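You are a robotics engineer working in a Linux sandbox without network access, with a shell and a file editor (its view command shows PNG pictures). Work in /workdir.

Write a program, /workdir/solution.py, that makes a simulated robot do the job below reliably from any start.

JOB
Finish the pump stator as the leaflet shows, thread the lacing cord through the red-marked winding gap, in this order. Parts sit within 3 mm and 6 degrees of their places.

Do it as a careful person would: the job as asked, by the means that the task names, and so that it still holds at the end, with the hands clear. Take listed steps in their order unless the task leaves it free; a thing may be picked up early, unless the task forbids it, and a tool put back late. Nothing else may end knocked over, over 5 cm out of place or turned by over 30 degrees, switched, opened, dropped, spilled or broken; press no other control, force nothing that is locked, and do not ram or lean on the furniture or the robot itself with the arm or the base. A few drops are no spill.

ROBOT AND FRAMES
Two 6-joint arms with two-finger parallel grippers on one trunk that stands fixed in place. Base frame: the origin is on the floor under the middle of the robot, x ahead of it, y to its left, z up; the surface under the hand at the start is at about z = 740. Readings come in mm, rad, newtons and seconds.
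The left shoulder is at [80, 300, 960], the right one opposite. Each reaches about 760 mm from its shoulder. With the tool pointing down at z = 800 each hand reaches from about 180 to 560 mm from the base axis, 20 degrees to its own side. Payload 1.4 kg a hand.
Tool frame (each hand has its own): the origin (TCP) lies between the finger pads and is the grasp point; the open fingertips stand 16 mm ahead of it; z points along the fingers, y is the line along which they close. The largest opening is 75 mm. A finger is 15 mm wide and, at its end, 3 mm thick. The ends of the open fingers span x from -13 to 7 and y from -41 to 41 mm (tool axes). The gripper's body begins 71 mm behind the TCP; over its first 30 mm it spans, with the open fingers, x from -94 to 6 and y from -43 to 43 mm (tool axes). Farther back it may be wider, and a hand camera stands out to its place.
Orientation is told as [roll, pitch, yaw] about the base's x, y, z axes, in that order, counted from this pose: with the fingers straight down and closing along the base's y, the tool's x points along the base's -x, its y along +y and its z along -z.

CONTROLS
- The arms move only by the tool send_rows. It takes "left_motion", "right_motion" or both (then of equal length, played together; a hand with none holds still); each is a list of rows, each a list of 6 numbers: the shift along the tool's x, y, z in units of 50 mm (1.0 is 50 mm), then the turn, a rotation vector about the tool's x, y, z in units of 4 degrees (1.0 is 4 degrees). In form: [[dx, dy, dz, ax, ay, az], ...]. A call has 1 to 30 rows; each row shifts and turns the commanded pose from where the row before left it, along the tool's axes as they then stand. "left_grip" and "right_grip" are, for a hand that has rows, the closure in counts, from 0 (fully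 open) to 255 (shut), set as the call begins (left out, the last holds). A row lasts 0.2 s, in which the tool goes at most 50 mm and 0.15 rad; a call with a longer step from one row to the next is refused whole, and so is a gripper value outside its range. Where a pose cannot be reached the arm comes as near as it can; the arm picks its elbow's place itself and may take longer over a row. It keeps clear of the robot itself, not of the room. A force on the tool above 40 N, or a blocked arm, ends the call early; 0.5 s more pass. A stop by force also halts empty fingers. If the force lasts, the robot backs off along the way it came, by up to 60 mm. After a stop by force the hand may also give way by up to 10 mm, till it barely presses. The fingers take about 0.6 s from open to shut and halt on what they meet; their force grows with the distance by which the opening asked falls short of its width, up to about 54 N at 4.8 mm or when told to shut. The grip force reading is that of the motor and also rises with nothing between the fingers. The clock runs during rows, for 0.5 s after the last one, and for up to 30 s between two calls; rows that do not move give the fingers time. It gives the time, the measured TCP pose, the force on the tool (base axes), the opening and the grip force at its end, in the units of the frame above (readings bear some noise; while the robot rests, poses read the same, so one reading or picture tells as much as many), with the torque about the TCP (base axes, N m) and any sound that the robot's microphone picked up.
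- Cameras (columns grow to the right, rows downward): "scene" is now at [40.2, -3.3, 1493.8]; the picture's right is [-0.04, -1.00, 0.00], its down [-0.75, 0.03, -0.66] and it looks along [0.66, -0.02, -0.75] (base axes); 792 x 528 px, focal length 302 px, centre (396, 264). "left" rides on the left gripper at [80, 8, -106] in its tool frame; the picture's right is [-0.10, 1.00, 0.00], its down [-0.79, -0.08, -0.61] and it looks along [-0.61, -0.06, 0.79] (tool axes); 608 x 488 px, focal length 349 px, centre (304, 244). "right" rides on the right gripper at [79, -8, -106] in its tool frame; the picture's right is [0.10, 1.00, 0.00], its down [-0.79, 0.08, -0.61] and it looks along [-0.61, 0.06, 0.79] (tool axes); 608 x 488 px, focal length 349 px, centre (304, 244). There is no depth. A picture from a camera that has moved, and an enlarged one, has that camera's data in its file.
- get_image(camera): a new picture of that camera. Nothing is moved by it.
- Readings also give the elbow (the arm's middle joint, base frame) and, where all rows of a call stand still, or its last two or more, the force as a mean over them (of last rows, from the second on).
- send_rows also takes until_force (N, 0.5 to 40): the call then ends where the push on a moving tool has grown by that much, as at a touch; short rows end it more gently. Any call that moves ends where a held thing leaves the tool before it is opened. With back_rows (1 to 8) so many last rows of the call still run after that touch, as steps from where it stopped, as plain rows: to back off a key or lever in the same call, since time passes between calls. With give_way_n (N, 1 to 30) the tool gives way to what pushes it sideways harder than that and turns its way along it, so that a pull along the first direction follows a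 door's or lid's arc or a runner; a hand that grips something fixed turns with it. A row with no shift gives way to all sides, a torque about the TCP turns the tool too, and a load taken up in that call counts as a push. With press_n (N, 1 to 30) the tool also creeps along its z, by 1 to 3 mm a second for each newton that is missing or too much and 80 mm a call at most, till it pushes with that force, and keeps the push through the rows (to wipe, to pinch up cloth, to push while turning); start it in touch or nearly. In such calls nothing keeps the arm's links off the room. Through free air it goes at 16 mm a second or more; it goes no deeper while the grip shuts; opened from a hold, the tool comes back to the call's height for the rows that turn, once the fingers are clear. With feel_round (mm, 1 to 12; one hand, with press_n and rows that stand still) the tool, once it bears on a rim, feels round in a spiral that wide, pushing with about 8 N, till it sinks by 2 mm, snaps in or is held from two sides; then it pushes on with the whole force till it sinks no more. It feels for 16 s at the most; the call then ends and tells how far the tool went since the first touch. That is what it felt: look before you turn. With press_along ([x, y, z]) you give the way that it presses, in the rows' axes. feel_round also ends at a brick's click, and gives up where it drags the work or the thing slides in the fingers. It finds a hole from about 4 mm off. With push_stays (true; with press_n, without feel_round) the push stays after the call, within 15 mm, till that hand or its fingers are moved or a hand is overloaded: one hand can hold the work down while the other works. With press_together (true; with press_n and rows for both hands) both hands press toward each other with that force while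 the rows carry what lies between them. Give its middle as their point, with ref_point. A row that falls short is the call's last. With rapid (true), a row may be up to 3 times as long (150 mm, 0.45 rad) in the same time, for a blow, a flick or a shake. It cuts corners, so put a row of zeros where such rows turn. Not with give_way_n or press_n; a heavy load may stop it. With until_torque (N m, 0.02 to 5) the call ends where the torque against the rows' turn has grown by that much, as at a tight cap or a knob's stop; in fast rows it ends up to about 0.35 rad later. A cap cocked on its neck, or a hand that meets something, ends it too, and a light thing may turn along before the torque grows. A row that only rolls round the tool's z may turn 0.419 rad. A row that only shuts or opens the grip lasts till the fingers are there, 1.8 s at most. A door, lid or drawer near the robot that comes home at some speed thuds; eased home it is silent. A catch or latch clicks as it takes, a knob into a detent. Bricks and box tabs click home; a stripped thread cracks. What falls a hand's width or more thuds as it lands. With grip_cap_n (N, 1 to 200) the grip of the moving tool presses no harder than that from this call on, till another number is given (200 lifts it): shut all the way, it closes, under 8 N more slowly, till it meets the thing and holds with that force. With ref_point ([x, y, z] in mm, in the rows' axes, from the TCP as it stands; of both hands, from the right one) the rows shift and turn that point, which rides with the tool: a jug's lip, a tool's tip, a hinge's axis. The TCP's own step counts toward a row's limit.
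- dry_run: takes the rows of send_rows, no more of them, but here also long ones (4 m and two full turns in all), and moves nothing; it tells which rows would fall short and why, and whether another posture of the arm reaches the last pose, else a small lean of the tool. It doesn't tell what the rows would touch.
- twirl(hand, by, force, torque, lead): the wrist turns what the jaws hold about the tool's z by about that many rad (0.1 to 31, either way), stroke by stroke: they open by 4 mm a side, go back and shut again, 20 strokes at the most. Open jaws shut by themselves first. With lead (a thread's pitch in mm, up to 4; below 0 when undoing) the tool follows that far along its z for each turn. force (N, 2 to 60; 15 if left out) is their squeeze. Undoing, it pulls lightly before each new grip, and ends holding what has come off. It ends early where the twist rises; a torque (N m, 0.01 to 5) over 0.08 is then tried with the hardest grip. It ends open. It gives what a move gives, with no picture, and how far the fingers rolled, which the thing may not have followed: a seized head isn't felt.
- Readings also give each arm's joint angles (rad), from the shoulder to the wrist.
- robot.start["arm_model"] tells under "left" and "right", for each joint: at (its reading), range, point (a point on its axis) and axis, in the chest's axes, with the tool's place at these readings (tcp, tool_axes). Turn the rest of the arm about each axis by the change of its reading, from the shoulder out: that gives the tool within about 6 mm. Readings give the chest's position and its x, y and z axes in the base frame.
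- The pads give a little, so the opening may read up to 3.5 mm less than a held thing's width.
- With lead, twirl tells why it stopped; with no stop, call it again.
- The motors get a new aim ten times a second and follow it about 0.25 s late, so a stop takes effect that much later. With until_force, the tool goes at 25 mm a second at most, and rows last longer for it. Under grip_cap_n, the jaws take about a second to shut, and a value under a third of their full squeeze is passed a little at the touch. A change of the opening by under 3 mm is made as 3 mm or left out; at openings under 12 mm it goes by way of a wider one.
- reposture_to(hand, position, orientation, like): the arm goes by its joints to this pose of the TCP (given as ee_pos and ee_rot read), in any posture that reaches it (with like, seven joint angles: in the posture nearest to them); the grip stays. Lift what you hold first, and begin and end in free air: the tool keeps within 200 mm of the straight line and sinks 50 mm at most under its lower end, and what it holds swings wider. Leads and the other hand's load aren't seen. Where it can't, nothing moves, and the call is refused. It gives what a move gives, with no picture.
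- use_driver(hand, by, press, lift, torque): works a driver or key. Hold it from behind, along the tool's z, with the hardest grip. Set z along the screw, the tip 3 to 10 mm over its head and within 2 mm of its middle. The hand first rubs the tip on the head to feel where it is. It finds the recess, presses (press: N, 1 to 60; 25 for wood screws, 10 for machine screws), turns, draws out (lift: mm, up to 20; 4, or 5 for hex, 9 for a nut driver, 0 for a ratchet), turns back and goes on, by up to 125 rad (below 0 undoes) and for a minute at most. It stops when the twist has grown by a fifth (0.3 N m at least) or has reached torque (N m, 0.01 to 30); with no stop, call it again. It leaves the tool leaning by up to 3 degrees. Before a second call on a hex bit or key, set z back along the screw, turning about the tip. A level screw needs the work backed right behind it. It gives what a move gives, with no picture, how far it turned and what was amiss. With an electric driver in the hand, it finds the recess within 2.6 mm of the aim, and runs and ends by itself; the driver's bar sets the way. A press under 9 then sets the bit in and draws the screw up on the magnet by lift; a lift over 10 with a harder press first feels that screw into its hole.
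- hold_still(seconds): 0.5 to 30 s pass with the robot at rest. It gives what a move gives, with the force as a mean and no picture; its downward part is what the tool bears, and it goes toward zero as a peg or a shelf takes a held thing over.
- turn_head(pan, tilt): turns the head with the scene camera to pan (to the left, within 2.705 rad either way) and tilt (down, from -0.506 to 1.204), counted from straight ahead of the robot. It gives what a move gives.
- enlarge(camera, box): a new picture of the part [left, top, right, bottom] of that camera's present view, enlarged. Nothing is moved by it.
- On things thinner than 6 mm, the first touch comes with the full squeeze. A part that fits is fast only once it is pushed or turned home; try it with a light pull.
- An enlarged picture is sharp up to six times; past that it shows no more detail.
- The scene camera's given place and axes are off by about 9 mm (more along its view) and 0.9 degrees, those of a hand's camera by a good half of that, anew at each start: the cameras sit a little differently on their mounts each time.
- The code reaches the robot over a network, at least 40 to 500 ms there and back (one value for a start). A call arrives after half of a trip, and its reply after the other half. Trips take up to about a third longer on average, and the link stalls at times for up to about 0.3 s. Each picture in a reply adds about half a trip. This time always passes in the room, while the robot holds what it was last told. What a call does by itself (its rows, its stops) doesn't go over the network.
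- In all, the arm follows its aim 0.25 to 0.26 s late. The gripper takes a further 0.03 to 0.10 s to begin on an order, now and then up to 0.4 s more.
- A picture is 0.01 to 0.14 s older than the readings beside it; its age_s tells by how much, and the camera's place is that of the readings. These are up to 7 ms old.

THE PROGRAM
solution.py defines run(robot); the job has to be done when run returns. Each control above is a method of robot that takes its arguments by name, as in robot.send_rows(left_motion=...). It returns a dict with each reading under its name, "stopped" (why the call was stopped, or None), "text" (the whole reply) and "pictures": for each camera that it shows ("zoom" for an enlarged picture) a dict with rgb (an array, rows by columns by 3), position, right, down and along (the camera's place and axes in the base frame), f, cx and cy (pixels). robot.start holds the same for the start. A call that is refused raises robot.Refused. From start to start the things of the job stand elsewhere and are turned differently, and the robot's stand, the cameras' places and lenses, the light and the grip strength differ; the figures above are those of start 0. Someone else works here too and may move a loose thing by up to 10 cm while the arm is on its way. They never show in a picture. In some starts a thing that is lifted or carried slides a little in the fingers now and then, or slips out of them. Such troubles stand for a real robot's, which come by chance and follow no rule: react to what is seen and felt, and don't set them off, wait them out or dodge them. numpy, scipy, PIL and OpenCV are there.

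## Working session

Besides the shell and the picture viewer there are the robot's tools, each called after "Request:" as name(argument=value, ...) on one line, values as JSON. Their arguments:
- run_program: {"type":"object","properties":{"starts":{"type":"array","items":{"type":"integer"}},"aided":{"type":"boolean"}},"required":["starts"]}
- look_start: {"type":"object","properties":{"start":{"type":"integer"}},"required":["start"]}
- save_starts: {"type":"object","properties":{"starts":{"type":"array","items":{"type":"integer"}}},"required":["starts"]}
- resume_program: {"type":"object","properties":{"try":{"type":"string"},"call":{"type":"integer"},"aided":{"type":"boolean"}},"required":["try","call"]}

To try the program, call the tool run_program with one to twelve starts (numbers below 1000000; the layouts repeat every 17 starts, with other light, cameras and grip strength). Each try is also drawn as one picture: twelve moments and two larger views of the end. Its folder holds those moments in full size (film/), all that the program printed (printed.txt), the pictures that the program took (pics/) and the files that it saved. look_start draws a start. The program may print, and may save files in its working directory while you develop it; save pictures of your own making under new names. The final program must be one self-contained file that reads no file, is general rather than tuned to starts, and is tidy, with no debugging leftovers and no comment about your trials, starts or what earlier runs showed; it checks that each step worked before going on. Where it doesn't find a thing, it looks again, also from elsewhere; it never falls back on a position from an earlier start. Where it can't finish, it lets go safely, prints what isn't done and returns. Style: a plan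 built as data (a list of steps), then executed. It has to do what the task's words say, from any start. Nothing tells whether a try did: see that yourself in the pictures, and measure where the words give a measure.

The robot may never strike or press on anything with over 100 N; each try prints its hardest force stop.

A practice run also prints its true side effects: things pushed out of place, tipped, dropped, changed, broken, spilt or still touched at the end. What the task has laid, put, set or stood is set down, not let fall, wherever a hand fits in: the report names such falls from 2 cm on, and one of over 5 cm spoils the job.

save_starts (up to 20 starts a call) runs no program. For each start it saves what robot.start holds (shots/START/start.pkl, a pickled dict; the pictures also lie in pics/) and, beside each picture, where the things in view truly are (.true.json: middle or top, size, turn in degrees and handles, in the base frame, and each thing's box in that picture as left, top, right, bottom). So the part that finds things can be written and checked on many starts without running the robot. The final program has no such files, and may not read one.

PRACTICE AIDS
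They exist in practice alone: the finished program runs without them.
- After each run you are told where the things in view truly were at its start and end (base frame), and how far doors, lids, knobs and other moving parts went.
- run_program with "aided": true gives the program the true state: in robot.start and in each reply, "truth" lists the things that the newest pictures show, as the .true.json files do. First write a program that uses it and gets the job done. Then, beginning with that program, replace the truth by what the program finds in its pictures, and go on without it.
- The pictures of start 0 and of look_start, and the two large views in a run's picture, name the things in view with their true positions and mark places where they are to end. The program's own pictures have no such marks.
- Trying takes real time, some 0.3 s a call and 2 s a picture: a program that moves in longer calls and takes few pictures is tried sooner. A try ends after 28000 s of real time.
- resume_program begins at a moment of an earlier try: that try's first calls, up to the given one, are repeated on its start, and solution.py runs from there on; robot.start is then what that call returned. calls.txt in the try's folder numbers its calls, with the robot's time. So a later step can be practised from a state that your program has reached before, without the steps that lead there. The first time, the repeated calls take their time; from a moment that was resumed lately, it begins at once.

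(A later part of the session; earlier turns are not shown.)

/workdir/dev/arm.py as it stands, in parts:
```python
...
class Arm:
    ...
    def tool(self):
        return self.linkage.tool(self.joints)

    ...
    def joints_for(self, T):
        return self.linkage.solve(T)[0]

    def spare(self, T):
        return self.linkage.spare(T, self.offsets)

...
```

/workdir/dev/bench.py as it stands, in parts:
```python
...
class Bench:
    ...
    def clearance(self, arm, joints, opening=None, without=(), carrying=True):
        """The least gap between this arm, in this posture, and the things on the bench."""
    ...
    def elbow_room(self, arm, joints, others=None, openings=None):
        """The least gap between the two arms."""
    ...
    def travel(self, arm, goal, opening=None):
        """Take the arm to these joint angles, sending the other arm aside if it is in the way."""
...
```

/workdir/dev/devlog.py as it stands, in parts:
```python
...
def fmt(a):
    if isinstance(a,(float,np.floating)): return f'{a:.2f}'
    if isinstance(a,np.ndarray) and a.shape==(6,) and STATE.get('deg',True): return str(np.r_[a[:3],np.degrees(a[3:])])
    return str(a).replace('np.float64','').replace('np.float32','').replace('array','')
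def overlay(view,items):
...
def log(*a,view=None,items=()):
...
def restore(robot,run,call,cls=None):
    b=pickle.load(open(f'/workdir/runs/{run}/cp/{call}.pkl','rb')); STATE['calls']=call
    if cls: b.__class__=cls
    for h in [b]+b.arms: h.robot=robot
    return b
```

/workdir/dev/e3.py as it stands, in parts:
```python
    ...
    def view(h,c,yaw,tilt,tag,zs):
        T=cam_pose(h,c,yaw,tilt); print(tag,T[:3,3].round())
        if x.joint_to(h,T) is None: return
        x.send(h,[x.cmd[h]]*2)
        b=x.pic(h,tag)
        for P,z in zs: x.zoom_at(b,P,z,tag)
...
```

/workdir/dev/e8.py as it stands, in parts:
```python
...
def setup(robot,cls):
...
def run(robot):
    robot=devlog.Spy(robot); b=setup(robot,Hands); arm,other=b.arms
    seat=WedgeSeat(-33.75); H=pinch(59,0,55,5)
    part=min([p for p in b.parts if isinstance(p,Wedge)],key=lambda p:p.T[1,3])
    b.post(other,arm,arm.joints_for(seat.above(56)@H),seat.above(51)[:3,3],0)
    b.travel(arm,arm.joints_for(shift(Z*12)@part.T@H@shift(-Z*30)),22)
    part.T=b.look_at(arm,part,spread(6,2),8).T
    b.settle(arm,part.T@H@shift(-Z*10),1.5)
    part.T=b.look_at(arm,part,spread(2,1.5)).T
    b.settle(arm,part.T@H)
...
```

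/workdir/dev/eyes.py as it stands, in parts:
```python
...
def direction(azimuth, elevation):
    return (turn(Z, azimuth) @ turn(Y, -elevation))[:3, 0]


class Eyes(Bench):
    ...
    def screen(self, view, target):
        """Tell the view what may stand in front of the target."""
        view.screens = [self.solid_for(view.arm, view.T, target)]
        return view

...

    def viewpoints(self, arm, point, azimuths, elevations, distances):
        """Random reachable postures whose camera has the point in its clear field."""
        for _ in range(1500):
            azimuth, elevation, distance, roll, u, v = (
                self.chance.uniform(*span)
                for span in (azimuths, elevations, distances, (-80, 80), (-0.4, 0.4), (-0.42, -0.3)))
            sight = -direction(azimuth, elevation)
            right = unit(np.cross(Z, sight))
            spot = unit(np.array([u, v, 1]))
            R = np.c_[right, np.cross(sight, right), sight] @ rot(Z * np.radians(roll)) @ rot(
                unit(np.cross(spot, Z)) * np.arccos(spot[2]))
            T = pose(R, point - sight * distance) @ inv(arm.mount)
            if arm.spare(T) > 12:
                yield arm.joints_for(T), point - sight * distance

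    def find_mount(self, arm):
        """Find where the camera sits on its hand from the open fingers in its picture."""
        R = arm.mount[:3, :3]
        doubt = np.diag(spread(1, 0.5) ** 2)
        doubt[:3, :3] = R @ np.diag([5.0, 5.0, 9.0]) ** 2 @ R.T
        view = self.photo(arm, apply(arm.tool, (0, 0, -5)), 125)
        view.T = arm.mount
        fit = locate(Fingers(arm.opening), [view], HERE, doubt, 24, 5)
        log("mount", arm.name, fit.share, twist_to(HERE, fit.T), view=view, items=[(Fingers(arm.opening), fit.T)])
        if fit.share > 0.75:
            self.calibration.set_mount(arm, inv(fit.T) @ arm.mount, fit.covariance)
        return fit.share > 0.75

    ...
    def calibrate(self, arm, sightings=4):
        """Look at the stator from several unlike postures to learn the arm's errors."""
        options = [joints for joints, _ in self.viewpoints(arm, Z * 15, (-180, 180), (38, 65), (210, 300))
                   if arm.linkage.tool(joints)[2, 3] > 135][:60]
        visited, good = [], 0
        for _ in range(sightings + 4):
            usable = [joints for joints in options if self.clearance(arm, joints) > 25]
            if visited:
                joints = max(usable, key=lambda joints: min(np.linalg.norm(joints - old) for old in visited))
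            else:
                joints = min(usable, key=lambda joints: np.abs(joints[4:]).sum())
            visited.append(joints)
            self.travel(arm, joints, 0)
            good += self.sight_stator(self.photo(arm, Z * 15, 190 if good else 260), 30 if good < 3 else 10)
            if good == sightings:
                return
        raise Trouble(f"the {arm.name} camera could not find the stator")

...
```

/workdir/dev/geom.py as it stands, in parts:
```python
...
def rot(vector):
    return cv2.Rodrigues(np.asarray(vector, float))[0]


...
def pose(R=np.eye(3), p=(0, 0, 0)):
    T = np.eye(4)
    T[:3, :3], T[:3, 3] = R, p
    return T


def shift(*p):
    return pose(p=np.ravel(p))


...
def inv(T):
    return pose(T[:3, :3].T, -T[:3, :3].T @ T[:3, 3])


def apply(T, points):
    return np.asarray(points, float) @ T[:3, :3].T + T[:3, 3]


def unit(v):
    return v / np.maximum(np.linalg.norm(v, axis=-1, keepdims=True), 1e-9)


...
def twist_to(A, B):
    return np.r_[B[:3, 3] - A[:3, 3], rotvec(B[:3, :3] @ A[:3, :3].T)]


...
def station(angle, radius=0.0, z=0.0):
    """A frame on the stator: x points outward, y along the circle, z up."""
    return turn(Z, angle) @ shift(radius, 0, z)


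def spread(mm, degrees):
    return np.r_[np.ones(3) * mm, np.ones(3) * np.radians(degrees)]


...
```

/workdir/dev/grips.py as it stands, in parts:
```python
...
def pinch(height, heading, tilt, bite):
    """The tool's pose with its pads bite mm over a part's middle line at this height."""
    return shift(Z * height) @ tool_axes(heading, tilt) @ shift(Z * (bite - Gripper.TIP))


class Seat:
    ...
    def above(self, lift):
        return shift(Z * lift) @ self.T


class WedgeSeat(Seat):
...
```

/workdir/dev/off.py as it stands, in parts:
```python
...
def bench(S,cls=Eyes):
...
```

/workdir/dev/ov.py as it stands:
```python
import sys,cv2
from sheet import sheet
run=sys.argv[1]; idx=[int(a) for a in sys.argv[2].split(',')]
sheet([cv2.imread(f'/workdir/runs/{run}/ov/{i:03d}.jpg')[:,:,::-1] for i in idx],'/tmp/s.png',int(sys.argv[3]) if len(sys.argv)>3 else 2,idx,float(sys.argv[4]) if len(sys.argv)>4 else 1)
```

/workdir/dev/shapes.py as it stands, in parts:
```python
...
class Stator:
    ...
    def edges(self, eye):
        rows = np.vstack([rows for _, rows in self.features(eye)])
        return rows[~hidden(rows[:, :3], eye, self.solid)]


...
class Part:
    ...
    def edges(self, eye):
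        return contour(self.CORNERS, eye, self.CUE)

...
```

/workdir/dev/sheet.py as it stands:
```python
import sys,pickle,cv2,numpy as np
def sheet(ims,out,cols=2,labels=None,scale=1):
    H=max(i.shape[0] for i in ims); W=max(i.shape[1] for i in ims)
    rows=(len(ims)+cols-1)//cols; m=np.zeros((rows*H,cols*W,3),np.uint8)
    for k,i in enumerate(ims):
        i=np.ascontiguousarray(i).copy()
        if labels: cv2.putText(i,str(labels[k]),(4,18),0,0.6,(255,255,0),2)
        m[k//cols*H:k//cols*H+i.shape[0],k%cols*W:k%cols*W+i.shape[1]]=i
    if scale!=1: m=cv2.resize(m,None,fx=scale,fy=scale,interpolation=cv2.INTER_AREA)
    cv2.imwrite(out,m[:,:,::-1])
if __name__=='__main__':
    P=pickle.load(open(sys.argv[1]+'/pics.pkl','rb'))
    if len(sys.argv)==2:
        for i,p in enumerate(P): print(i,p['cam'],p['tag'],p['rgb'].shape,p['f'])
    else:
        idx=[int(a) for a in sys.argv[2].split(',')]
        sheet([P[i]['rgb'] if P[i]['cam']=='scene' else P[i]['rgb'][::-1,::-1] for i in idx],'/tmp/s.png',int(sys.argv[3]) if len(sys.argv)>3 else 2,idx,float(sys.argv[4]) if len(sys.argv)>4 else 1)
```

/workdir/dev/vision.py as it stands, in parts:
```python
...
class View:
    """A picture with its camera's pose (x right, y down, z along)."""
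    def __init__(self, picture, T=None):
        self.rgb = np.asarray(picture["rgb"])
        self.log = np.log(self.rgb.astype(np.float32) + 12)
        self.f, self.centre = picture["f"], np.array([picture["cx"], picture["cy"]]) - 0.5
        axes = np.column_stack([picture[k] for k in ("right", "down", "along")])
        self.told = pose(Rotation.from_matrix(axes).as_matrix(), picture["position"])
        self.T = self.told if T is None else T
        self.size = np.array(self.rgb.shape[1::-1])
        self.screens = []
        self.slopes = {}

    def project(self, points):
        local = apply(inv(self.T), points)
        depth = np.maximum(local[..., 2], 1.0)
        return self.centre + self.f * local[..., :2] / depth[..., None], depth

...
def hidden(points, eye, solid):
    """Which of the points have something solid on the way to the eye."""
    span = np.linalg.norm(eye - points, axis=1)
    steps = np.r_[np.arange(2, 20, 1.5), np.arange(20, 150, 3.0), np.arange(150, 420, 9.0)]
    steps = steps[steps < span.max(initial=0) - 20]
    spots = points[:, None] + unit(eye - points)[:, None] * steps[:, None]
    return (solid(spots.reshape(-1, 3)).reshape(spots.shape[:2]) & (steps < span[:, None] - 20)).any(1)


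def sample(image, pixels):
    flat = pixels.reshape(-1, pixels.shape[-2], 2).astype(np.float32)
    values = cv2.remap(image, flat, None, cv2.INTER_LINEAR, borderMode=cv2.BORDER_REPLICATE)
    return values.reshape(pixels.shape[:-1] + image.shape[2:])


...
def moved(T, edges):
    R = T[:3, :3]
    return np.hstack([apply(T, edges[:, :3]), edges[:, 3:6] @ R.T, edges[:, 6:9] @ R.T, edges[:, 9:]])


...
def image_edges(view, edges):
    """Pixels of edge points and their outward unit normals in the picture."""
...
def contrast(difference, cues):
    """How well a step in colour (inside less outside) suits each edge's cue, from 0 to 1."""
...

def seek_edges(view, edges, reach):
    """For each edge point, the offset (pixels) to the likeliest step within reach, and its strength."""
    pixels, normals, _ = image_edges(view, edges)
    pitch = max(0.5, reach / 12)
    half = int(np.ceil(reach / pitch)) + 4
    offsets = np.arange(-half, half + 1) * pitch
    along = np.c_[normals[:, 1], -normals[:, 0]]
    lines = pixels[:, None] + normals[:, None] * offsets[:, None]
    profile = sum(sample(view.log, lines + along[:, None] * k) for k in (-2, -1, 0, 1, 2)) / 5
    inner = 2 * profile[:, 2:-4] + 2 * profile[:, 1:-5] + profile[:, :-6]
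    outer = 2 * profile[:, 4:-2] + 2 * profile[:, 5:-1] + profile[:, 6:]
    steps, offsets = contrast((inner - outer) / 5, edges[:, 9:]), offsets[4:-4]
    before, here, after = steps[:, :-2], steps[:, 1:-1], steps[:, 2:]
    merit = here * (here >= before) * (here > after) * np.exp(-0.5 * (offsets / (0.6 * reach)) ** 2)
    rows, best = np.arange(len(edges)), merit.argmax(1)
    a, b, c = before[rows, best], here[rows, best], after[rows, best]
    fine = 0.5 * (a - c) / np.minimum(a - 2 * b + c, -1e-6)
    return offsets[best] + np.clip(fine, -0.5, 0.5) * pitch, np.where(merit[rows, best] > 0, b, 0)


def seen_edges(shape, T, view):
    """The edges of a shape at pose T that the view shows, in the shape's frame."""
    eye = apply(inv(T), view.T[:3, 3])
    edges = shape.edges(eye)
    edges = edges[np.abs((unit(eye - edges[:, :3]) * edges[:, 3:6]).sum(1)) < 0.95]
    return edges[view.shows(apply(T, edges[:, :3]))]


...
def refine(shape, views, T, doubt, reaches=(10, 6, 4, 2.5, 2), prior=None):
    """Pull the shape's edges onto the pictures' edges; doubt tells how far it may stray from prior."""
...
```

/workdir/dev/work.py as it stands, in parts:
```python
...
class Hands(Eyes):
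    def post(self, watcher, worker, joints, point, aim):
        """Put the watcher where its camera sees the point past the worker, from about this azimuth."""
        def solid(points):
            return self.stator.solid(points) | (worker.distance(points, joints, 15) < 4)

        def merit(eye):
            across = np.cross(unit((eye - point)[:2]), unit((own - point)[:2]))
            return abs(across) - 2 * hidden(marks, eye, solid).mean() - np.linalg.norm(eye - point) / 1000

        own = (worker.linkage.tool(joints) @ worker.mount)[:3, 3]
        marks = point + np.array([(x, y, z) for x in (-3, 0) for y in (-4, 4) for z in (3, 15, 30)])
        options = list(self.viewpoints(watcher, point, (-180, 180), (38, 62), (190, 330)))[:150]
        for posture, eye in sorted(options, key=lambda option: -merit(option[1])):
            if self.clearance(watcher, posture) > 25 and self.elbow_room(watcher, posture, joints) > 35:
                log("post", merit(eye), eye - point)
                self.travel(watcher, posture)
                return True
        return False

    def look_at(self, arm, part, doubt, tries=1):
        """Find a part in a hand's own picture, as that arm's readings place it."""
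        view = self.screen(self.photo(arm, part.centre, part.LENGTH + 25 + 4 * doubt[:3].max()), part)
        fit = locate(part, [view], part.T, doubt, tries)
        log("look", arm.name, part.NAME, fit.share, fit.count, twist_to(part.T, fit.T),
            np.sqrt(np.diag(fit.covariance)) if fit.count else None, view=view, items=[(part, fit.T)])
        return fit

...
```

```bash
cd /workdir; cat > /tmp/t.py <<'E'
from off import *
def vp(self, arm, point, n=4000):
    for _ in range(n):
        azimuth, elevation, distance, roll, u, v = (self.chance.uniform(*span) for span in ((-180,180),(35,65),(220,460), (-130, 130), (-0.6, 0.6), (-0.52, -0.15)))
        sight = -direction(azimuth, elevation)
        right = unit(np.cross(Z, sight))
        spot = unit(np.array([u, v, 1]))
        R = np.c_[right, np.cross(sight, right), sight] @ rot(Z * np.radians(roll)) @ rot(unit(np.cross(spot, Z)) * np.arccos(spot[2]))
        T = pose(R, point - sight * distance) @ inv(arm.mount)
        if arm.spare(T) > 10:
            yield arm.joints_for(T), point - sight * distance,(roll,u,v)
for S in [(600,50),(500,150),(600,-50)]:
  b=bench(S)
  for w,a in [(0,-56.25),(0,-33.75),(0,-11.25),(0,11.25),(1,33.75),(1,56.25)]:
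    arm=b.arms[w]; other=arm.partner
    seat=WedgeSeat(a); H=pinch(59,0,58,5); J=arm.joints_for(seat.above(56)@H); point=seat.above(51)[:3,3]
    solid=lambda p: b.stator.solid(p)|(arm.distance(p,J,10)<3)
    marks=apply(seat.above(55),[(-2,y,z) for y in(-4,4) for z in (0,10,20,30,40,50)])
    head=np.array([40-S[0],-S[1],1494-835.])
    res=[]
    for q,eye,x in vp(b,other,point,2500):
        d=eye-point; vis=1-hidden(marks,eye,solid).mean()
        az=(np.degrees(np.arctan2(d[1],d[0]))-a)%360-180
        if vis>0.7 and abs(az)>25 and b.elbow_room(other,q,J)>30 and b.clearance(other,q)>25:
            res.append((round(az),round(np.degrees(np.arcsin(unit(d)[2]))),round(np.linalg.norm(d)),round(vis,1),round(x[0]),round(x[1],1),round(x[2],1)))
    print(S,a,'head vis',1-hidden(marks,head,solid).mean().round(2),len(res),str(sorted(res,key=lambda r:r[2])[:5]).replace('np.float64',''))
E
time dev/py /tmp/t.py
```

```text
(600, 50) -56.25 head vis 0.75 33 [(95, 54, 246, (0.8), 121, 0.5, -0.4), (77, 55, 273, (0.8), 106, 0.6, -0.5), (84, 44, 298, (0.8), 109, 0.2, -0.4), (93, 55, 310, (0.8), 102, -0.5, -0.5), (55, 41, 325, (0.8), 66, 0.5, -0.5)]
(600, 50) -33.75 head vis 0.5 34 [(77, 39, 256, (0.8), 109, 0.6, -0.3), (73, 47, 268, (0.8), 110, 0.4, -0.4), (70, 40, 335, (0.8), 118, -0.1, -0.3), (81, 44, 340, (0.8), 111, 0.3, -0.5), (78, 37, 351, (0.8), 81, -0.3, -0.2)]
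(600, 50) -11.25 head vis 0.0 18 [(63, 36, 316, (0.8), 114, -0.2, -0.2), (62, 42, 334, (0.8), 101, 0.3, -0.3), (59, 41, 397, (0.8), 117, -0.6, -0.5), (75, 37, 402, (0.8), -107, 0.4, -0.4), (80, 38, 406, (0.8), -46, -0.3, -0.3)]
(600, 50) 11.25 head vis 0.0 2 [(46, 35, 442, (0.8), -70, -0.1, -0.4), (53, 38, 447, (0.8), -74, 0.1, -0.4)]
(600, 50) 33.75 head vis 0.07999999999999996 37 [(-76, 44, 266, (0.8), -128, 0.1, -0.4), (-68, 39, 304, (0.8), -84, -0.2, -0.2), (-69, 36, 326, (0.8), 106, 0.5, -0.5), (-63, 36, 328, (0.8), -103, -0.6, -0.5), (-69, 41, 342, (0.8), -120, -0.3, -0.4)]
(600, 50) 56.25 head vis 0.75 52 [(-86, 39, 248, (0.8), -122, -0.4, -0.3), (-75, 38, 296, (0.8), 126, 0.3, -0.3), (-85, 40, 299, (0.8), -116, -0.5, -0.5), (-88, 52, 306, (0.8), -123, 0.5, -0.4), (-70, 41, 311, (0.8), -107, -0.5, -0.2)]
(500, 150) -56.25 head vis 0.75 25 [(86, 55, 286, (0.8), 89, 0.5, -0.3), (93, 55, 310, (0.8), 102, -0.5, -0.5), (96, 55, 336, (0.8), 108, 0.1, -0.3), (90, 56, 338, (0.8), 84, -0.4, -0.5), (79, 39, 364, (0.8), 77, -0.2, -0.5)]
(500, 150) -33.75 head vis 0.6699999999999999 32 [(77, 39, 256, (0.8), 109, 0.6, -0.3), (73, 47, 268, (0.8), 110, 0.4, -0.4), (87, 55, 285, (0.8), 116, 0.5, -0.4), (85, 52, 303, (0.8), 115, 0.5, -0.5), (91, 54, 311, (0.8), 126, -0.0, -0.4)]
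(500, 150) -11.25 head vis 0.0 24 [(63, 36, 316, (0.8), 114, -0.2, -0.2), (62, 42, 334, (0.8), 101, 0.3, -0.3), (68, 37, 366, (0.8), 56, 0.3, -0.4), (75, 37, 385, (0.8), 92, 0.5, -0.3), (72, 36, 386, (0.8), 111, 0.3, -0.2)]
(500, 150) 11.25 head vis 0.0 2 [(41, 40, 436, (0.8), 56, -0.4, -0.4), (53, 38, 447, (0.8), -74, 0.1, -0.4)]
(500, 150) 33.75 head vis 0.0 39 [(-76, 44, 266, (0.8), -128, 0.1, -0.4), (-68, 39, 304, (0.8), -84, -0.2, -0.2), (-63, 36, 328, (0.8), -103, -0.6, -0.5), (-81, 35, 334, (0.8), -45, -0.1, -0.3), (-69, 41, 342, (0.8), -120, -0.3, -0.4)]
(500, 150) 56.25 head vis 0.25 65 [(-86, 39, 248, (0.8), -122, -0.4, -0.3), (-75, 38, 296, (0.8), 126, 0.3, -0.3), (-85, 40, 299, (0.8), -116, -0.5, -0.5), (-88, 52, 306, (0.8), -123, 0.5, -0.4), (-70, 41, 311, (0.8), -107, -0.5, -0.2)]
(600, -50) -56.25 head vis 0.75 37 [(95, 54, 246, (0.8), 121, 0.5, -0.4), (77, 55, 273, (0.8), 106, 0.6, -0.5), (84, 44, 298, (0.8), 109, 0.2, -0.4), (93, 55, 310, (0.8), 102, -0.5, -0.5), (55, 41, 325, (0.8), 66, 0.5, -0.5)]
(600, -50) -33.75 head vis 0.07999999999999996 43 [(77, 39, 256, (0.8), 109, 0.6, -0.3), (73, 47, 268, (0.8), 110, 0.4, -0.4), (58, 38, 304, (0.8), 120, -0.5, -0.5), (70, 40, 335, (0.8), 118, -0.1, -0.3), (81, 44, 340, (0.8), 111, 0.3, -0.5)]
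(600, -50) -11.25 head vis 0.0 13 [(63, 36, 316, (0.8), 114, -0.2, -0.2), (59, 41, 397, (0.8), 117, -0.6, -0.5), (80, 38, 406, (0.8), -46, -0.3, -0.3), (54, 35, 409, (0.8), 44, -0.3, -0.3), (51, 39, 411, (0.8), 119, 0.5, -0.2)]
(600, -50) 11.25 head vis 0.0 3 [(46, 35, 442, (0.9), -70, -0.1, -0.4), (53, 38, 447, (0.8), -74, 0.1, -0.4), (31, 43, 451, (0.8), 117, 0.4, -0.5)]
(600, -50) 33.75 head vis 0.5 35 [(-76, 44, 266, (0.8), -128, 0.1, -0.4), (-68, 39, 304, (0.8), -84, -0.2, -0.2), (-69, 36, 326, (0.8), 106, 0.5, -0.5), (-63, 36, 328, (0.8), -103, -0.6, -0.5), (-81, 35, 334, (0.8), -45, -0.1, -0.3)]
(600, -50) 56.25 head vis 0.75 38 [(-85, 40, 299, (0.8), -116, -0.5, -0.5), (-88, 52, 306, (0.8), -123, 0.5, -0.4), (-72, 41, 311, (0.8), 120, 0.6, -0.3), (-59, 35, 312, (0.8), -61, -0.2, -0.5), (-74, 43, 320, (0.8), -93, -0.4, -0.2)]
real	0m17.320s
user	0m17.152s
sys	0m0.072s
```

```bash
cd /workdir; python3 - <<'E'
p='/workdir/dev/eyes.py'; s=open(p).read()
a=s.index('    def viewpoints('); b=s.index('    def find_mount(')
s=s[:a]+'''    def eyes_round(self, point, elevations, distances, count):
        """Random places for a camera round the point."""
        return [point + direction(self.chance.uniform(-180, 180), self.chance.uniform(*elevations))
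                * self.chance.uniform(*distances) for _ in range(count)]

    def viewpoints(self, arm, point, eye, tries, field=((-0.4, 0.4), (-0.42, -0.3))):
        """Reachable postures with the camera at eye and the point in this field of its picture."""
        sight = unit(point - eye)
        right = unit(np.cross(Z, sight))
        for _ in range(tries):
            spot = unit(np.r_[self.chance.uniform(*np.transpose(field)), 1])
            R = (np.c_[right, np.cross(sight, right), sight] @ rot(Z * self.chance.uniform(-2.4, 2.4))
                 @ rot(unit(np.cross(spot, Z)) * np.arccos(spot[2])))
            T = pose(R, eye) @ inv(arm.mount)
            if arm.spare(T) > 12:
                yield arm.joints_for(T)

'''+s[b:]
s=s.replace('''        options = [joints for joints, _ in self.viewpoints(arm, Z * 15, (-180, 180), (38, 65), (210, 300))
                   if arm.linkage.tool(joints)[2, 3] > 135][:60]
''','''        options = [joints for eye in self.eyes_round(Z * 15, (38, 65), (210, 300), 1500)
                   for joints in self.viewpoints(arm, Z * 15, eye, 2) if arm.linkage.tool(joints)[2, 3] > 135][:60]
''')
open(p,'w').write(s)
p='/workdir/dev/vision.py'; s=open(p).read()
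s=s.replace('''    span = np.linalg.norm(eye - points, axis=1)
    steps''','''    if not len(points):
        return np.zeros(0, bool)
    span = np.linalg.norm(eye - points, axis=1)
    steps''').replace("span.max(initial=0)","span.max()")
open(p,'w').write(s)
p='/workdir/dev/work.py'; s=open(p).read()
a=s.index('        options = list('); b=s.index('    def look_at(')
s=s[:a]+'''        for eye in sorted(self.eyes_round(point, (35, 62), (230, 450), 600), key=merit, reverse=True):
            for posture in self.viewpoints(watcher, point, eye, 16, ((-0.55, 0.55), (-0.5, -0.2))):
                if self.elbow_room(watcher, posture, joints) > 30 and self.clearance(watcher, posture) > 25:
                    log("post", merit(eye), eye - point)
                    self.travel(watcher, posture)
                    return True
        return False

'''+s[b:]
s=s.replace("across = np.cross(unit((eye - point)[:2]), unit((own - point)[:2]))","across = np.cross(unit((eye - point) * (1, 1, 0)), unit((own - point) * (1, 1, 0)))[2]")
open(p,'w').write(s)
p='/workdir/dev/e8.py'; s=open(p).read()
s=s.replace("b=setup(robot,Hands)","b=devlog.restore(robot,'012_start0',29)")
open(p,'w').write(s)
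E
```

```text
(no output)
```

Request:
resume_program(try="012_start0", call=29)

```text
start 0: the program ran to its end; ended at 145 s after 34 calls; force stops 0; side effects: ws wedge5 is still touched; picture: runs/013_start0/film.png
truly, at the start (base frame, mm): slot wedge middle [546.0, 365.0, 779.0], turned -90.0 degrees; slot wedge middle [546.0, 329.0, 779.0], turned -90.0 degrees; slot wedge middle [546.0, 293.0, 779.0], turned -90.0 degrees; slot wedge middle [546.0, 257.0, 779.0], turned -90.0 degrees; slot wedge middle [546.0, 221.0, 779.0], turned -90.0 degrees; slot wedge middle [546.0, 185.0, 779.0], turned -90.0 degrees; phase separator middle [525.0, -200.0, 766.0], turned -90.0 degrees; phase separator middle [525.0, -248.0, 766.0], turned -90.0 degrees; phase separator middle [525.0, -296.0, 766.0], turned -90.0 degrees; blue lead sleeve middle [525.0, -345.0, 782.0], turned -90.0 degrees; lacing cord middle [500.0, -54.0, 772.0]; red-marked winding gap top [554.0, 4.0, 843.0], turned -45.0 degrees; lacing bodkin middle [517.0, -105.0, 755.0], turned -91.0 degrees; yellow patch lead middle [500.0, 549.0, 743.0]; blue patch lead middle [600.0, 549.0, 743.0]; blue plug middle [626.0, 660.0, 746.0], turned 0.0 degrees
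truly, at the end (base frame, mm): slot wedge middle [546.0, 365.0, 779.0], turned -90.0 degrees; slot wedge middle [546.0, 329.0, 779.0], turned -90.0 degrees; slot wedge middle [546.0, 293.0, 779.0], turned -90.0 degrees; slot wedge middle [546.0, 257.0, 779.0], turned -90.0 degrees; slot wedge middle [546.0, 221.0, 779.0], turned -90.0 degrees; slot wedge middle [628.0, 22.0, 870.0], turned -122.0 degrees; phase separator middle [525.0, -200.0, 766.0], turned -90.0 degrees; phase separator middle [525.0, -248.0, 766.0], turned -90.0 degrees; phase separator middle [525.0, -296.0, 766.0], turned -90.0 degrees; red lead sleeve middle [525.0, -382.0, 782.0], turned -90.0 degrees; yellow lead sleeve middle [525.0, -419.0, 782.0], turned -90.0 degrees; blue lead sleeve middle [525.0, -345.0, 782.0], turned -90.0 degrees; lacing cord middle [500.0, -54.0, 772.0]; red-marked winding gap top [554.0, 4.0, 843.0], turned -45.0 degrees; lacing bodkin middle [517.0, -105.0, 755.0], turned -91.0 degrees; pump stator leaflet middle [893.0, -47.0, 873.0], turned -84.0 degrees
```

```bash
cd /workdir; for r in runs/013_*; do cat $r/log.txt | cut -c1-190; tail -5 $r/printed.txt; done
```

```text
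   60 c0 t0 wall clock 1798945799.07 
   60 c29 t0 post 0.70 [-150.38 -125.06  197.56] 
   73 c33 t104 look left slot wedge 1.00 71 [ 0.69  0.97 -2.57  0.5  -0.02 -0.08] [2.65 0.31 0.51 0.34 1.92 1.92] [ov1]
   74 c34 t106 settle [ 0.58  0.41 -1.08 -0.01  0.02 -0.08] 
   75 c35 t106 look left slot wedge 1.00 71 [ 0.23  0.76  0.92 -0.03  0.12 -0.06] [1.47 0.22 0.16 0.26 1.37 1.4 ] [ov2]
   76 c36 t108 settle [ 0.89  0.46 -1.79 -0.14  0.25 -0.15] 
   77 c37 t110 settle [ 0.01  0.09 -0.08 -0.13  0.24 -0.15] 
   78 c38 t110 look left slot wedge 1.00 71 [-0.    0.62  0.14  0.03 -0.03  0.04] [1.2  0.21 0.16 0.26 1.32 1.39] [ov3]
   78 c38 t110 miss [-0.03  0.67  0.05 -0.11  0.21 -0.11] 
   80 c39 t112 closed 7.80 [-0.62 -0.17  1.51  0.07 -0.24  0.17] [-0.79 -0.15  0.88] 
   81 c40 t112 look left slot wedge 1.00 52 [ 0.14  0.24  0.07  0.88  0.   -0.08] [1.23 0.27 0.2  0.4  1.38 1.4 ] [ov4]
   84 c41 t114 lift 7.80 [-0.8  -0.56 -2.4   0.14 -0.19  0.15] [ 1.   -0.14 -1.8 ] 
   86 c42 t116 lift 7.80 [-0.87 -0.18 -3.51  0.13 -0.07  0.15] [ 0.17 -0.19 -1.65] 
   89 c43 t118 lift 7.80 [-1.96  0.49 -3.1   0.16  0.16  0.15] [ 0.92 -0.25 -1.63] 
   92 c44 t120 lift 7.80 [-1.46 -0.12 -3.66  0.16  0.04  0.15] [ 0.97 -0.41 -1.75] 
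   93 c45 t120 look left slot wedge 0.95 90 [-0.23 -0.21 -0.75 -0.2   0.16 -0.16] [0.93 0.12 0.41 0.24 1.72 1.64] [ov5]
   93 c45 t120 in hand vs plan [-0.46  0.33 -0.65  0.63  0.38 -0.37] 
   93 c45 t120 CHECKPOINT 45 lifted 
  104 c48 t127 stator left 0.72 108 [-1.41 -0.47 -0.04 -0.01  0.02 -0.11] [ov6]
  106 c49 t127 stator right 0.68 139 [-4.05  1.84 -0.72  0.12 -0.05  0.29] [ov7]
  106 c49 t127 held 0.56 96 own-both [-0.48  0.36  0.26 -0.61 -0.81  0.01] [ov8]
  106 c49 t127 held 0.56 96 own-both [-0.48  0.36  0.26 -0.61 -0.81  0.01] [ov9]
  106 c49 t127 slip [ 0.43 -0.61 -0.36  0.45  0.99 -0.15] true-read [ 0.76  0.19 -0.09 -0.01  0.03  0.09] 
  106 c49 t127 MISS [-0.19 -1.63 -7.09 -0.48 -0.67  0.31] 13.09 
  111 c51 t131 stator left 0.70 168 [-0.6   0.25  0.19 -0.01 -0.05 -0.07] [ov10]
  113 c52 t131 stator right 0.63 126 [-2.34  0.96 -0.34  0.06 -0.08  0.22] [ov11]
  113 c52 t131 held 0.58 98 own-both [-0.36  0.27  0.21 -0.14 -0.17  0.14] [ov12]
  113 c52 t131 held 0.58 98 own-both [-0.36  0.27  0.21 -0.14 -0.17  0.14] [ov13]
  113 c52 t131 slip [ 0.49 -0.21 -0.25  0.25  0.1  -0.34] true-read [ 0.39 -0.15 -0.19  0.02  0.05  0.05] 
  113 c52 t131 MISS [ 0.41  0.06  2.74 -0.44 -0.41  0.29] 1.26 
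  117 c54 t134 stator left 0.72 159 [-0.1   0.35  0.42 -0.08 -0.14 -0.07] [ov14]
  120 c55 t134 stator right 0.64 127 [-1.49  0.69 -0.29  0.03 -0.06  0.13] [ov15]
  120 c55 t134 held 0.58 100 own-both [-0.12  0.09  0.07 -0.23 -0.33 -0.04] [ov16]
  120 c55 t134 held 0.58 100 own-both [-0.12  0.09  0.07 -0.23 -0.33 -0.04] [ov17]
  120 c55 t134 slip [ 0.03 -0.09 -0.14  0.18  0.22  0.11] true-read [ 0.1  -0.24 -0.42  0.06  0.1   0.05] 
  120 c55 t134 MISS [ 0.89 -0.    5.04 -0.45 -0.74 -0.32] -1.04 
  124 c56 t138 CHECKPOINT 56 hover 
  125 c57 t138 stator left 0.72 158 [ 0.22  1.12  0.39  0.02 -0.1   0.11] [ov18]
  127 c58 t138 stator right 0.68 136 [-1.16  0.47 -0.18  0.04 -0.06  0.12] [ov19]
  127 c58 t138 held 0.53 91 own-both [-0.04  0.04  0.    0.3   0.36  0.12] [ov20]
  127 c58 t138 held 0.53 91 own-both [-0.04  0.04  0.    0.3   0.36  0.12] [ov21]
  127 c58 t138 slip [ 0.04 -0.14  0.25 -0.51 -0.47 -0.01] true-read [-0.18 -0.9  -0.35 -0.    0.08 -0.09] 
  127 c58 t138 MISS [ 0.98  1.79 -0.15  0.83  0.46  0.2 ] 
  131 c59 t141 down [-1.21  0.27 -1.51  0.08  0.2  -0.13] [ 1.38 -0.76  0.81] 
  133 c60 t143 down [-0.77  0.05  0.74  0.03  0.02 -0.09] [ 0.64 -0.45  0.27] 
  135 c61 t144 down [-0.71 -0.46  2.69 -0.06 -0.2  -0.1 ] [-0.67  0.21  0.41] 
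  136 c62 t144 stator left 0.72 153 [-0.25  0.59 -0.13  0.03 -0.06  0.04] [ov22]
  139 c63 t144 stator right 0.68 136 [-0.78  0.31 -0.11  0.03 -0.07  0.09] [ov23]
  139 c63 t144 held 0.56 91 own-both [-0.33  0.26  0.16 -0.11 -0.16 -0.24] [ov24]
  139 c63 t144 held 0.56 91 own-both [-0.33  0.26  0.16 -0.11 -0.16 -0.24] [ov25]
  139 c63 t144 slip [ 0.3  -0.28 -0.19  0.02  0.07  0.27] true-read [ 0.2  -0.47  0.07 -0.02  0.05 -0.03] 
  139 c63 t144 AT [ 1.28 -3.01  2.7  -1.07 -1.02  0.08] 
  139 c63 t144 CHECKPOINT 63 tried 
```

```bash
cd /workdir; python3 dev/ov.py 013_start0 8,9,16,17,24,25 2 1
```

```text
(no output)
```

View /tmp/s.png

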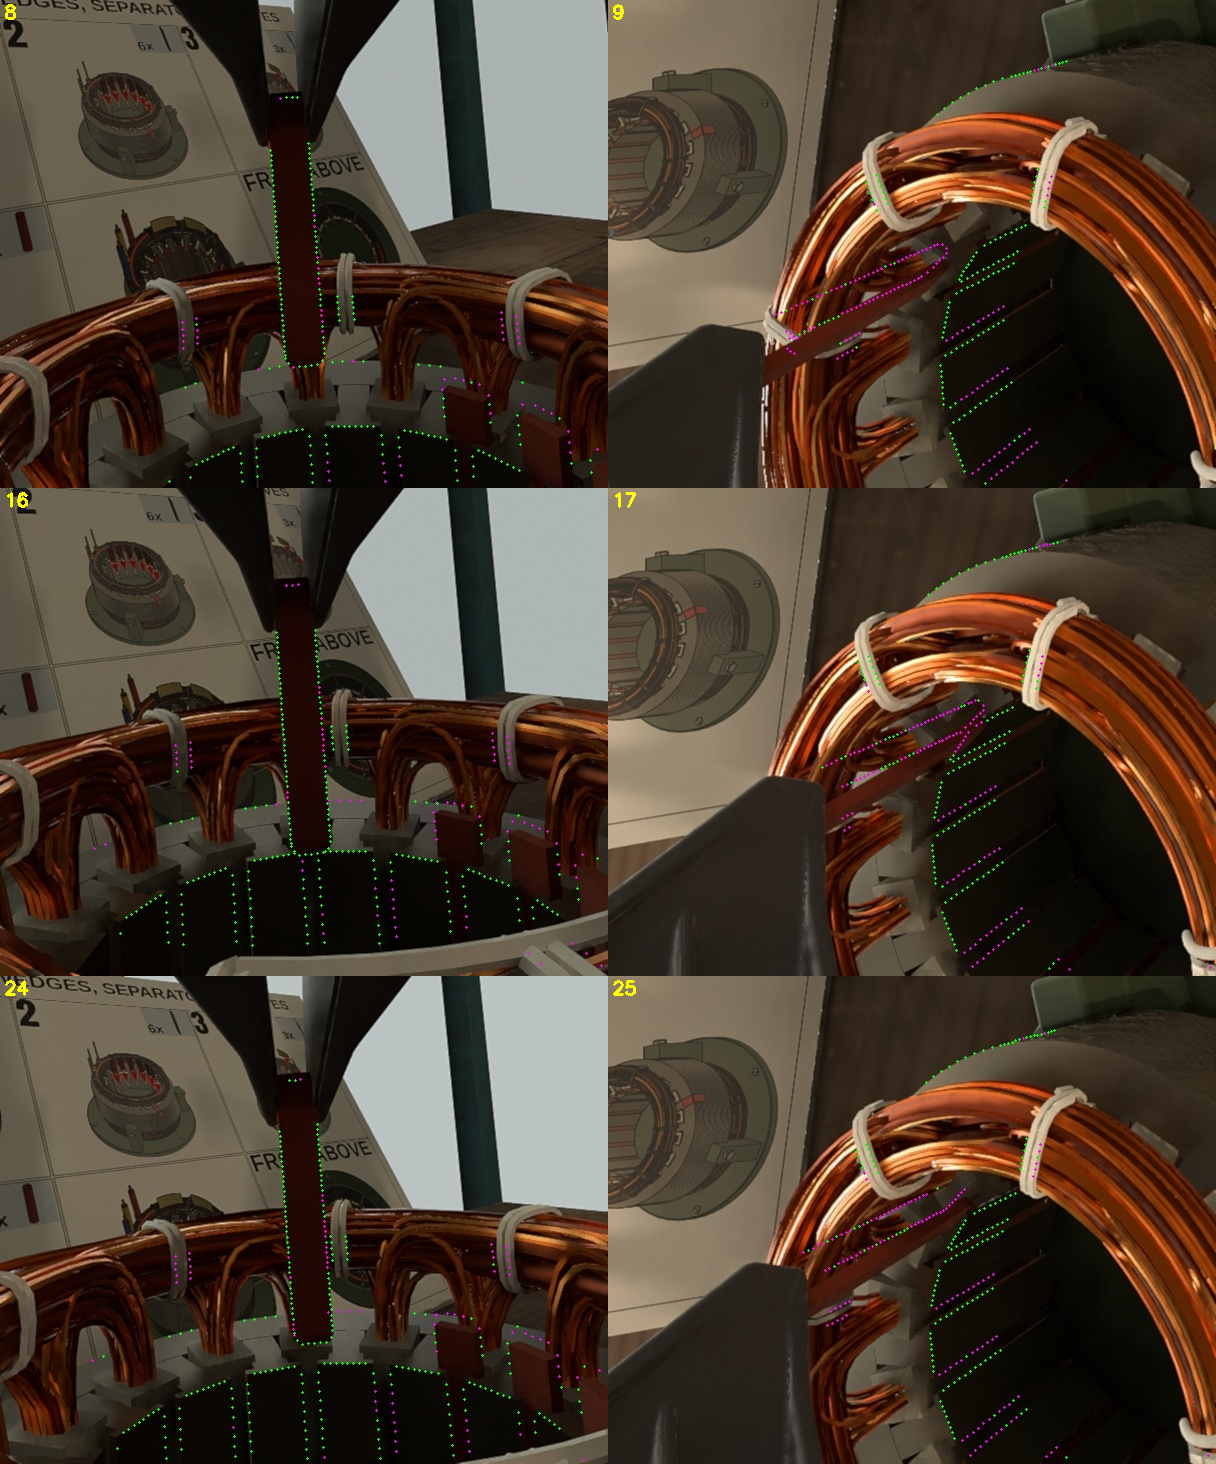

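```bash
cd /workdir; cat >> dev/devlog.py <<'E'
def load(run,k):
    d=pickle.load(open(f'/workdir/runs/{run}/ov/{k:03d}.pkl','rb'))
    rgb=cv2.imdecode(d['png'],1); T=d['T']
    v=vision.View(dict(rgb=rgb,f=d['f'],cx=d['centre'][0]+.5,cy=d['centre'][1]+.5,right=T[:3,0],down=T[:3,1],along=T[:3,2],position=T[:3,3]))
    v.items=d['items']; return v
E
cat > /tmp/t.py <<'E'
import devlog,pickle,time
devlog.STATE['offline']=True
from work import *
from sheet import sheet
b=devlog.restore(None,'013_start0',63); arm,other=b.arms; part=arm.held
v=[devlog.load('013_start0',k) for k in (24,25)]
for x,a in zip(v,b.arms): x.arm=a; b.screen(x,part); print(x.f,x.centre,x.T[:3,3])
sight=unit(part.centre-v[0].T[:3,3])
for d in range(-12,3,1):
    f=refine(part,v,shift(sight*d)@part.T,spread(1,1),(4,2.5,2)); f0=refine(part,v[:1],shift(sight*d)@part.T,spread(1,1),(4,2.5,2))
    print(d,round(f.share,2),f.count,apply(f.T,part.middle),twist_to(station(-33.75,44.4),f.T),round(f0.share,2))
for d in (-6,-3,0,3,6):
    b.screen(v[0],b.stator)
    f=refine(b.stator,v[:1],shift(sight*d),spread(6,1),(10,6,4,2.5,2)); print('stator',d,f.share,f.count,twist_to(HERE,f.T),np.sqrt(np.diag(f.covariance)))
import json; print([t for t in json.load(open('shots/0/pics/000_scene.true.json'))][:1] if 0 else open('shots/0/pics/000_scene.true.json').read()[:600])
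E
dev/py /tmp/t.py; ls shots/0 shots/0/pics
```

```text
583.4 [326.3 406.9] [-76.14  60.23  56.79]
979.8 [-32.8 683.8] [-110.17 -152.05  198.49]
-12 0.33 60 [ 28.56 -20.5   35.43] [-7.84  3.66  4.44 -0.02 -0.02  0.  ] 0.37
-11 0.36 66 [ 28.54 -20.54  35.39] [-7.87  3.53  4.4  -0.02 -0.02  0.  ] 0.45
-10 0.3 54 [ 29.75 -21.35  34.76] [-6.63  2.81  3.76 -0.02 -0.02  0.  ] 0.43
-9 0.31 55 [ 30.73 -21.96  34.82] [-5.61  2.27  3.83 -0.01 -0.02  0.  ] 0.51
-8 0.37 65 [ 31.97 -22.85  34.89] [-4.46  1.46  3.9  -0.01 -0.02 -0.  ] 0.61
-7 0.38 67 [ 32.51 -23.24  34.92] [-3.85  1.01  3.93 -0.01 -0.02 -0.  ] 0.6
-6 0.48 84 [ 33.32 -23.83  34.95] [-2.98  0.4   3.96 -0.01 -0.02  0.  ] 0.67
-5 0.63 109 [ 33.73 -24.12  35.02] [-2.46  0.05  4.03 -0.02 -0.02 -0.  ] 0.79
-4 0.55 93 [ 34.39 -24.62  35.14] [-1.82 -0.46  4.15 -0.02 -0.02  0.  ] 0.82
-3 0.56 95 [ 35.33 -25.33  34.78] [-1.01 -1.14  3.79 -0.02 -0.02  0.  ] 0.81
-2 0.51 87 [ 36.35 -26.1   34.3 ] [-0.02 -1.96  3.31 -0.02 -0.02  0.  ] 0.84
-1 0.53 89 [ 36.84 -26.47  34.07] [ 0.48 -2.36  3.08 -0.02 -0.02  0.  ] 0.82
0 0.57 92 [ 37.73 -27.16  33.64] [ 1.38 -3.08  2.65 -0.02 -0.02  0.  ] 0.83
1 0.61 93 [ 38.39 -27.68  33.4 ] [ 2.   -3.59  2.41 -0.02 -0.02  0.  ] 0.81
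2 0.59 87 [ 39.16 -28.28  33.04] [ 2.74 -4.2   2.05 -0.02 -0.02  0.  ] 0.8
stator -6 0.7175925925925926 155 [-0.2   0.06 -0.06 -0.   -0.    0.  ] [0.24 0.32 0.16 0.   0.   0.01]
stator -3 0.7175925925925926 155 [-0.18  0.05 -0.06 -0.   -0.    0.  ] [0.24 0.32 0.16 0.   0.   0.01]
stator 0 0.7175925925925926 155 [-0.17  0.03 -0.07 -0.   -0.    0.  ] [0.24 0.32 0.16 0.   0.   0.01]
stator 3 0.7175925925925926 155 [-0.16  0.02 -0.07 -0.   -0.    0.  ] [0.25 0.32 0.16 0.   0.   0.01]
stator 6 0.7175925925925926 155 [-0.15  0.01 -0.08 -0.   -0.    0.  ] [0.25 0.32 0.16 0.   0.   0.01]
{"time_s": 0.0, "things": [{"name": "slot wedge", "centre": [546.0, 365.0, 779.0], "size": [9.0, 3.0, 62.0], "yaw": -90.0, "tilt": 2, "foot_top_z": [748.0, 810.0]}, {"name": "slot wedge", "centre": [546.0, 329.0, 779.0], "size": [9.0, 3.0, 62.0], "yaw": -90.0, "tilt": 2, "foot_top_z": [748.0, 810.0]}, {"name": "slot wedge", "centre": [546.0, 293.0, 779.0], "size": [9.0, 3.0, 62.0], "yaw": -90.0, "tilt": 2, "foot_top_z": [748.0, 810.0], "box": [275, 291, 282, 300]}, {"name": "slot wedge", "centre": [546.0, 257.0, 779.0], "size": [9.0, 3.0, 62.0], "yaw": -90.0, "tilt": 2, "foot_top_z": [748.0, 8
shots/0:
pics
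start.pkl

shots/0/pics:
000_left.json
000_left.png
000_left.true.json
000_right.json
000_right.png
000_right.true.json
000_scene.json
000_scene.png
000_scene.true.json
```

```bash
cd /workdir; python3 - <<'E'
p='/workdir/dev/vision.py'; s=open(p).read()
a=s.index('def seek_edges('); b=s.index('def seen_edges(')
s=s[:a]+'''def falls(profile):
    """The drop from inside to outside at each place along profiles across edges."""
    return (2 * (profile[:, 2:-4] + profile[:, 1:-5] - profile[:, 4:-2] - profile[:, 5:-1])
            + profile[:, :-6] - profile[:, 6:]) / 5


def seek_edges(view, edges, reach):
    """For each edge point, the offset (pixels) to the likeliest step within reach, and its strength."""
    pixels, normals, _ = image_edges(view, edges)
    pitch = max(0.5, reach / 12)
    half = int(np.ceil(reach / pitch)) + 8
    offsets = np.arange(-half, half + 1) * pitch
    along = np.c_[normals[:, 1], -normals[:, 0]]
    lines = pixels[:, None] + normals[:, None] * offsets[:, None]
    profile = sum(sample(view.plain, lines + along[:, None] * k) for k in (-2, -1, 0, 1, 2)) / 5
    steps, offsets = contrast(falls(np.log(profile + 12)), edges[:, 9:]), offsets[3:-3]
    here = steps[:, 4:-4]
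    merit = here * (here >= steps[:, 3:-5]) * (here > steps[:, 5:-3]) * np.exp(-0.5 * (offsets[4:-4] / (0.6 * reach)) ** 2)
    rows, best = np.arange(len(edges)), merit.argmax(1) + 4
    strength = np.where(merit.max(1) > 0, steps[rows, best], 0)
    # Logarithms draw an edge toward its darker side, so its exact place is read from plain values.
    drops = falls(profile)
    drops = np.einsum("nkc,nc->nk", drops, unit(drops[rows, best]))
    for _ in range(3):
        best = best - 1 + np.argmax([drops[rows, best + k] for k in (-1, 0, 1)], 0)
    a, b, c = (drops[rows, best + k] for k in (-1, 0, 1))
    fine = 0.5 * (a - c) / np.minimum(a - 2 * b + c, -1e-6)
    return offsets[best] + np.clip(fine, -0.5, 0.5) * pitch, strength


'''+s[b:]
s=s.replace('''        self.log = np.log(self.rgb.astype(np.float32) + 12)
''','''        self.plain = self.rgb.astype(np.float32)
        self.log = np.log(self.plain + 12)
''')
open(p,'w').write(s)
E
cat > /tmp/t.py <<'E'
import devlog,pickle,time
devlog.STATE['offline']=True
from work import *
import vision
from sheet import sheet
b=devlog.restore(None,'013_start0',63); arm,other=b.arms; part=arm.held
for gamma in (1,2.2):
  print('gamma',gamma)
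  for run,k in (('013_start0',3),('013_start0',5),('012_start19',14),('012_start19',16),('013_start0',24)):
    v=devlog.load(run,k); T=v.items[0][1]; v.plain=255*(v.plain/255)**gamma
    z=np.arange(24,50,2.)
    if k in(5,16,24): z=np.arange(4,50,3.)
    w=[]
    e=seen_edges(part,T,v); L=e[(np.abs(e[:,5])>.99)]
    off,st=seek_edges(v,moved(T,L),4); depth=v.project(apply(T,L[:,:3]))[1]; mm=off*depth/v.f
    for zz in z:
        w.append(sum(np.median(mm[(np.abs(L[:,2]-zz)<1.6)&(np.sign(L[:,1])==s)]) for s in(-1,1)))
    print(run,k,round(v.f/depth.mean(),1),np.array(w))
v=[devlog.load('013_start0',k) for k in (24,25)]
for x,a in zip(v,b.arms): x.arm=a; b.screen(x,part)
sight=unit(part.centre-v[0].T[:3,3])
for d in range(-9,3,2):
    f=refine(part,v,shift(sight*d)@part.T,spread(4,1),(6,4,2.5,2)); f0=refine(part,v[:1],shift(sight*d)@part.T,spread(8,1),(6,4,2.5,2))
    print(d,round(f.share,2),f.count,apply(f.T,part.middle),apply(f0.T,part.middle),round(f0.share,2))
im=v[0].rgb[::-1,::-1]
sheet([cv2.resize(im[60:200,230:350],None,fx=5,fy=5,interpolation=cv2.INTER_NEAREST),cv2.resize(im[270:410,250:370],None,fx=5,fy=5,interpolation=cv2.INTER_NEAREST),cv2.resize(devlog.load('013_start0',5).rgb[::-1,::-1][60:200,245:365],None,fx=5,fy=5,interpolation=cv2.INTER_NEAREST)],'/tmp/s.png',3)
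E
dev/py /tmp/t.py 2>&1 | grep -v Warn
```

```text
gamma 1
013_start0 3 5.2 [0.13 0.1  0.08 0.09 0.2  0.14 0.07 0.06 0.1  0.18 0.26 0.26 0.27]
013_start0 5 5.3 [ 0.   -0.02  0.06  0.05  0.    0.03  0.1   0.05  0.04  0.07  0.1   0.18  0.22  0.21  0.28  0.27]
012_start19 14 5.3 [0.35 0.38 0.38 0.37 0.37 0.36 0.37 0.4  0.4  0.39 0.39 0.45 0.44]
012_start19 16 5.3 [0.24 0.26 0.27 0.28 0.28 0.3  0.29 0.31 0.31 0.3  0.32 0.32 0.4  0.36 0.28 0.27]
013_start0 24 4.2 [-0.1   0.27  0.01  0.15  0.08  0.49  0.17  0.62  0.21  0.31  0.4   0.26  0.22  0.24  0.32  0.35]
gamma 2.2
013_start0 3 5.2 [0.29 0.37 0.49 0.36 0.34 0.46 0.49 0.51 0.5  0.43 0.36 0.36 0.38]
013_start0 5 5.3 [0.41 0.43 0.35 0.43 0.44 0.1  0.26 0.49 0.48 0.36 0.33 0.28 0.35 0.3  0.4  0.39]
012_start19 14 5.3 [0.5  0.51 0.52 0.53 0.52 0.51 0.52 0.55 0.55 0.55 0.54 0.55 0.57]
012_start19 16 5.3 [0.35 0.38 0.39 0.39 0.39 0.43 0.4  0.43 0.44 0.44 0.46 0.45 0.5  0.48 0.43 0.42]
013_start0 24 4.2 [ 0.07  0.87  0.27  1.03  0.65  0.84  0.59  0.34 -1.27 -0.22  0.44  0.43  0.41  1.04  0.48  0.51]
-9 0.41 74 [ 30.84 -21.88  34.87] [ 34.33 -24.59  35.18] 0.88
-7 0.52 90 [ 33.1  -23.63  35.07] [ 34.35 -24.6   35.18] 0.88
-5 0.71 121 [ 33.66 -24.06  35.41] [ 34.36 -24.61  35.18] 0.89
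-3 0.57 96 [ 34.9  -25.04  34.93] [ 34.37 -24.62  35.17] 0.89
-1 0.52 88 [ 36.88 -26.64  33.96] [ 34.39 -24.63  35.17] 0.89
1 0.58 90 [ 38.12 -27.61  33.4 ] [ 34.4  -24.64  35.17] 0.89
```

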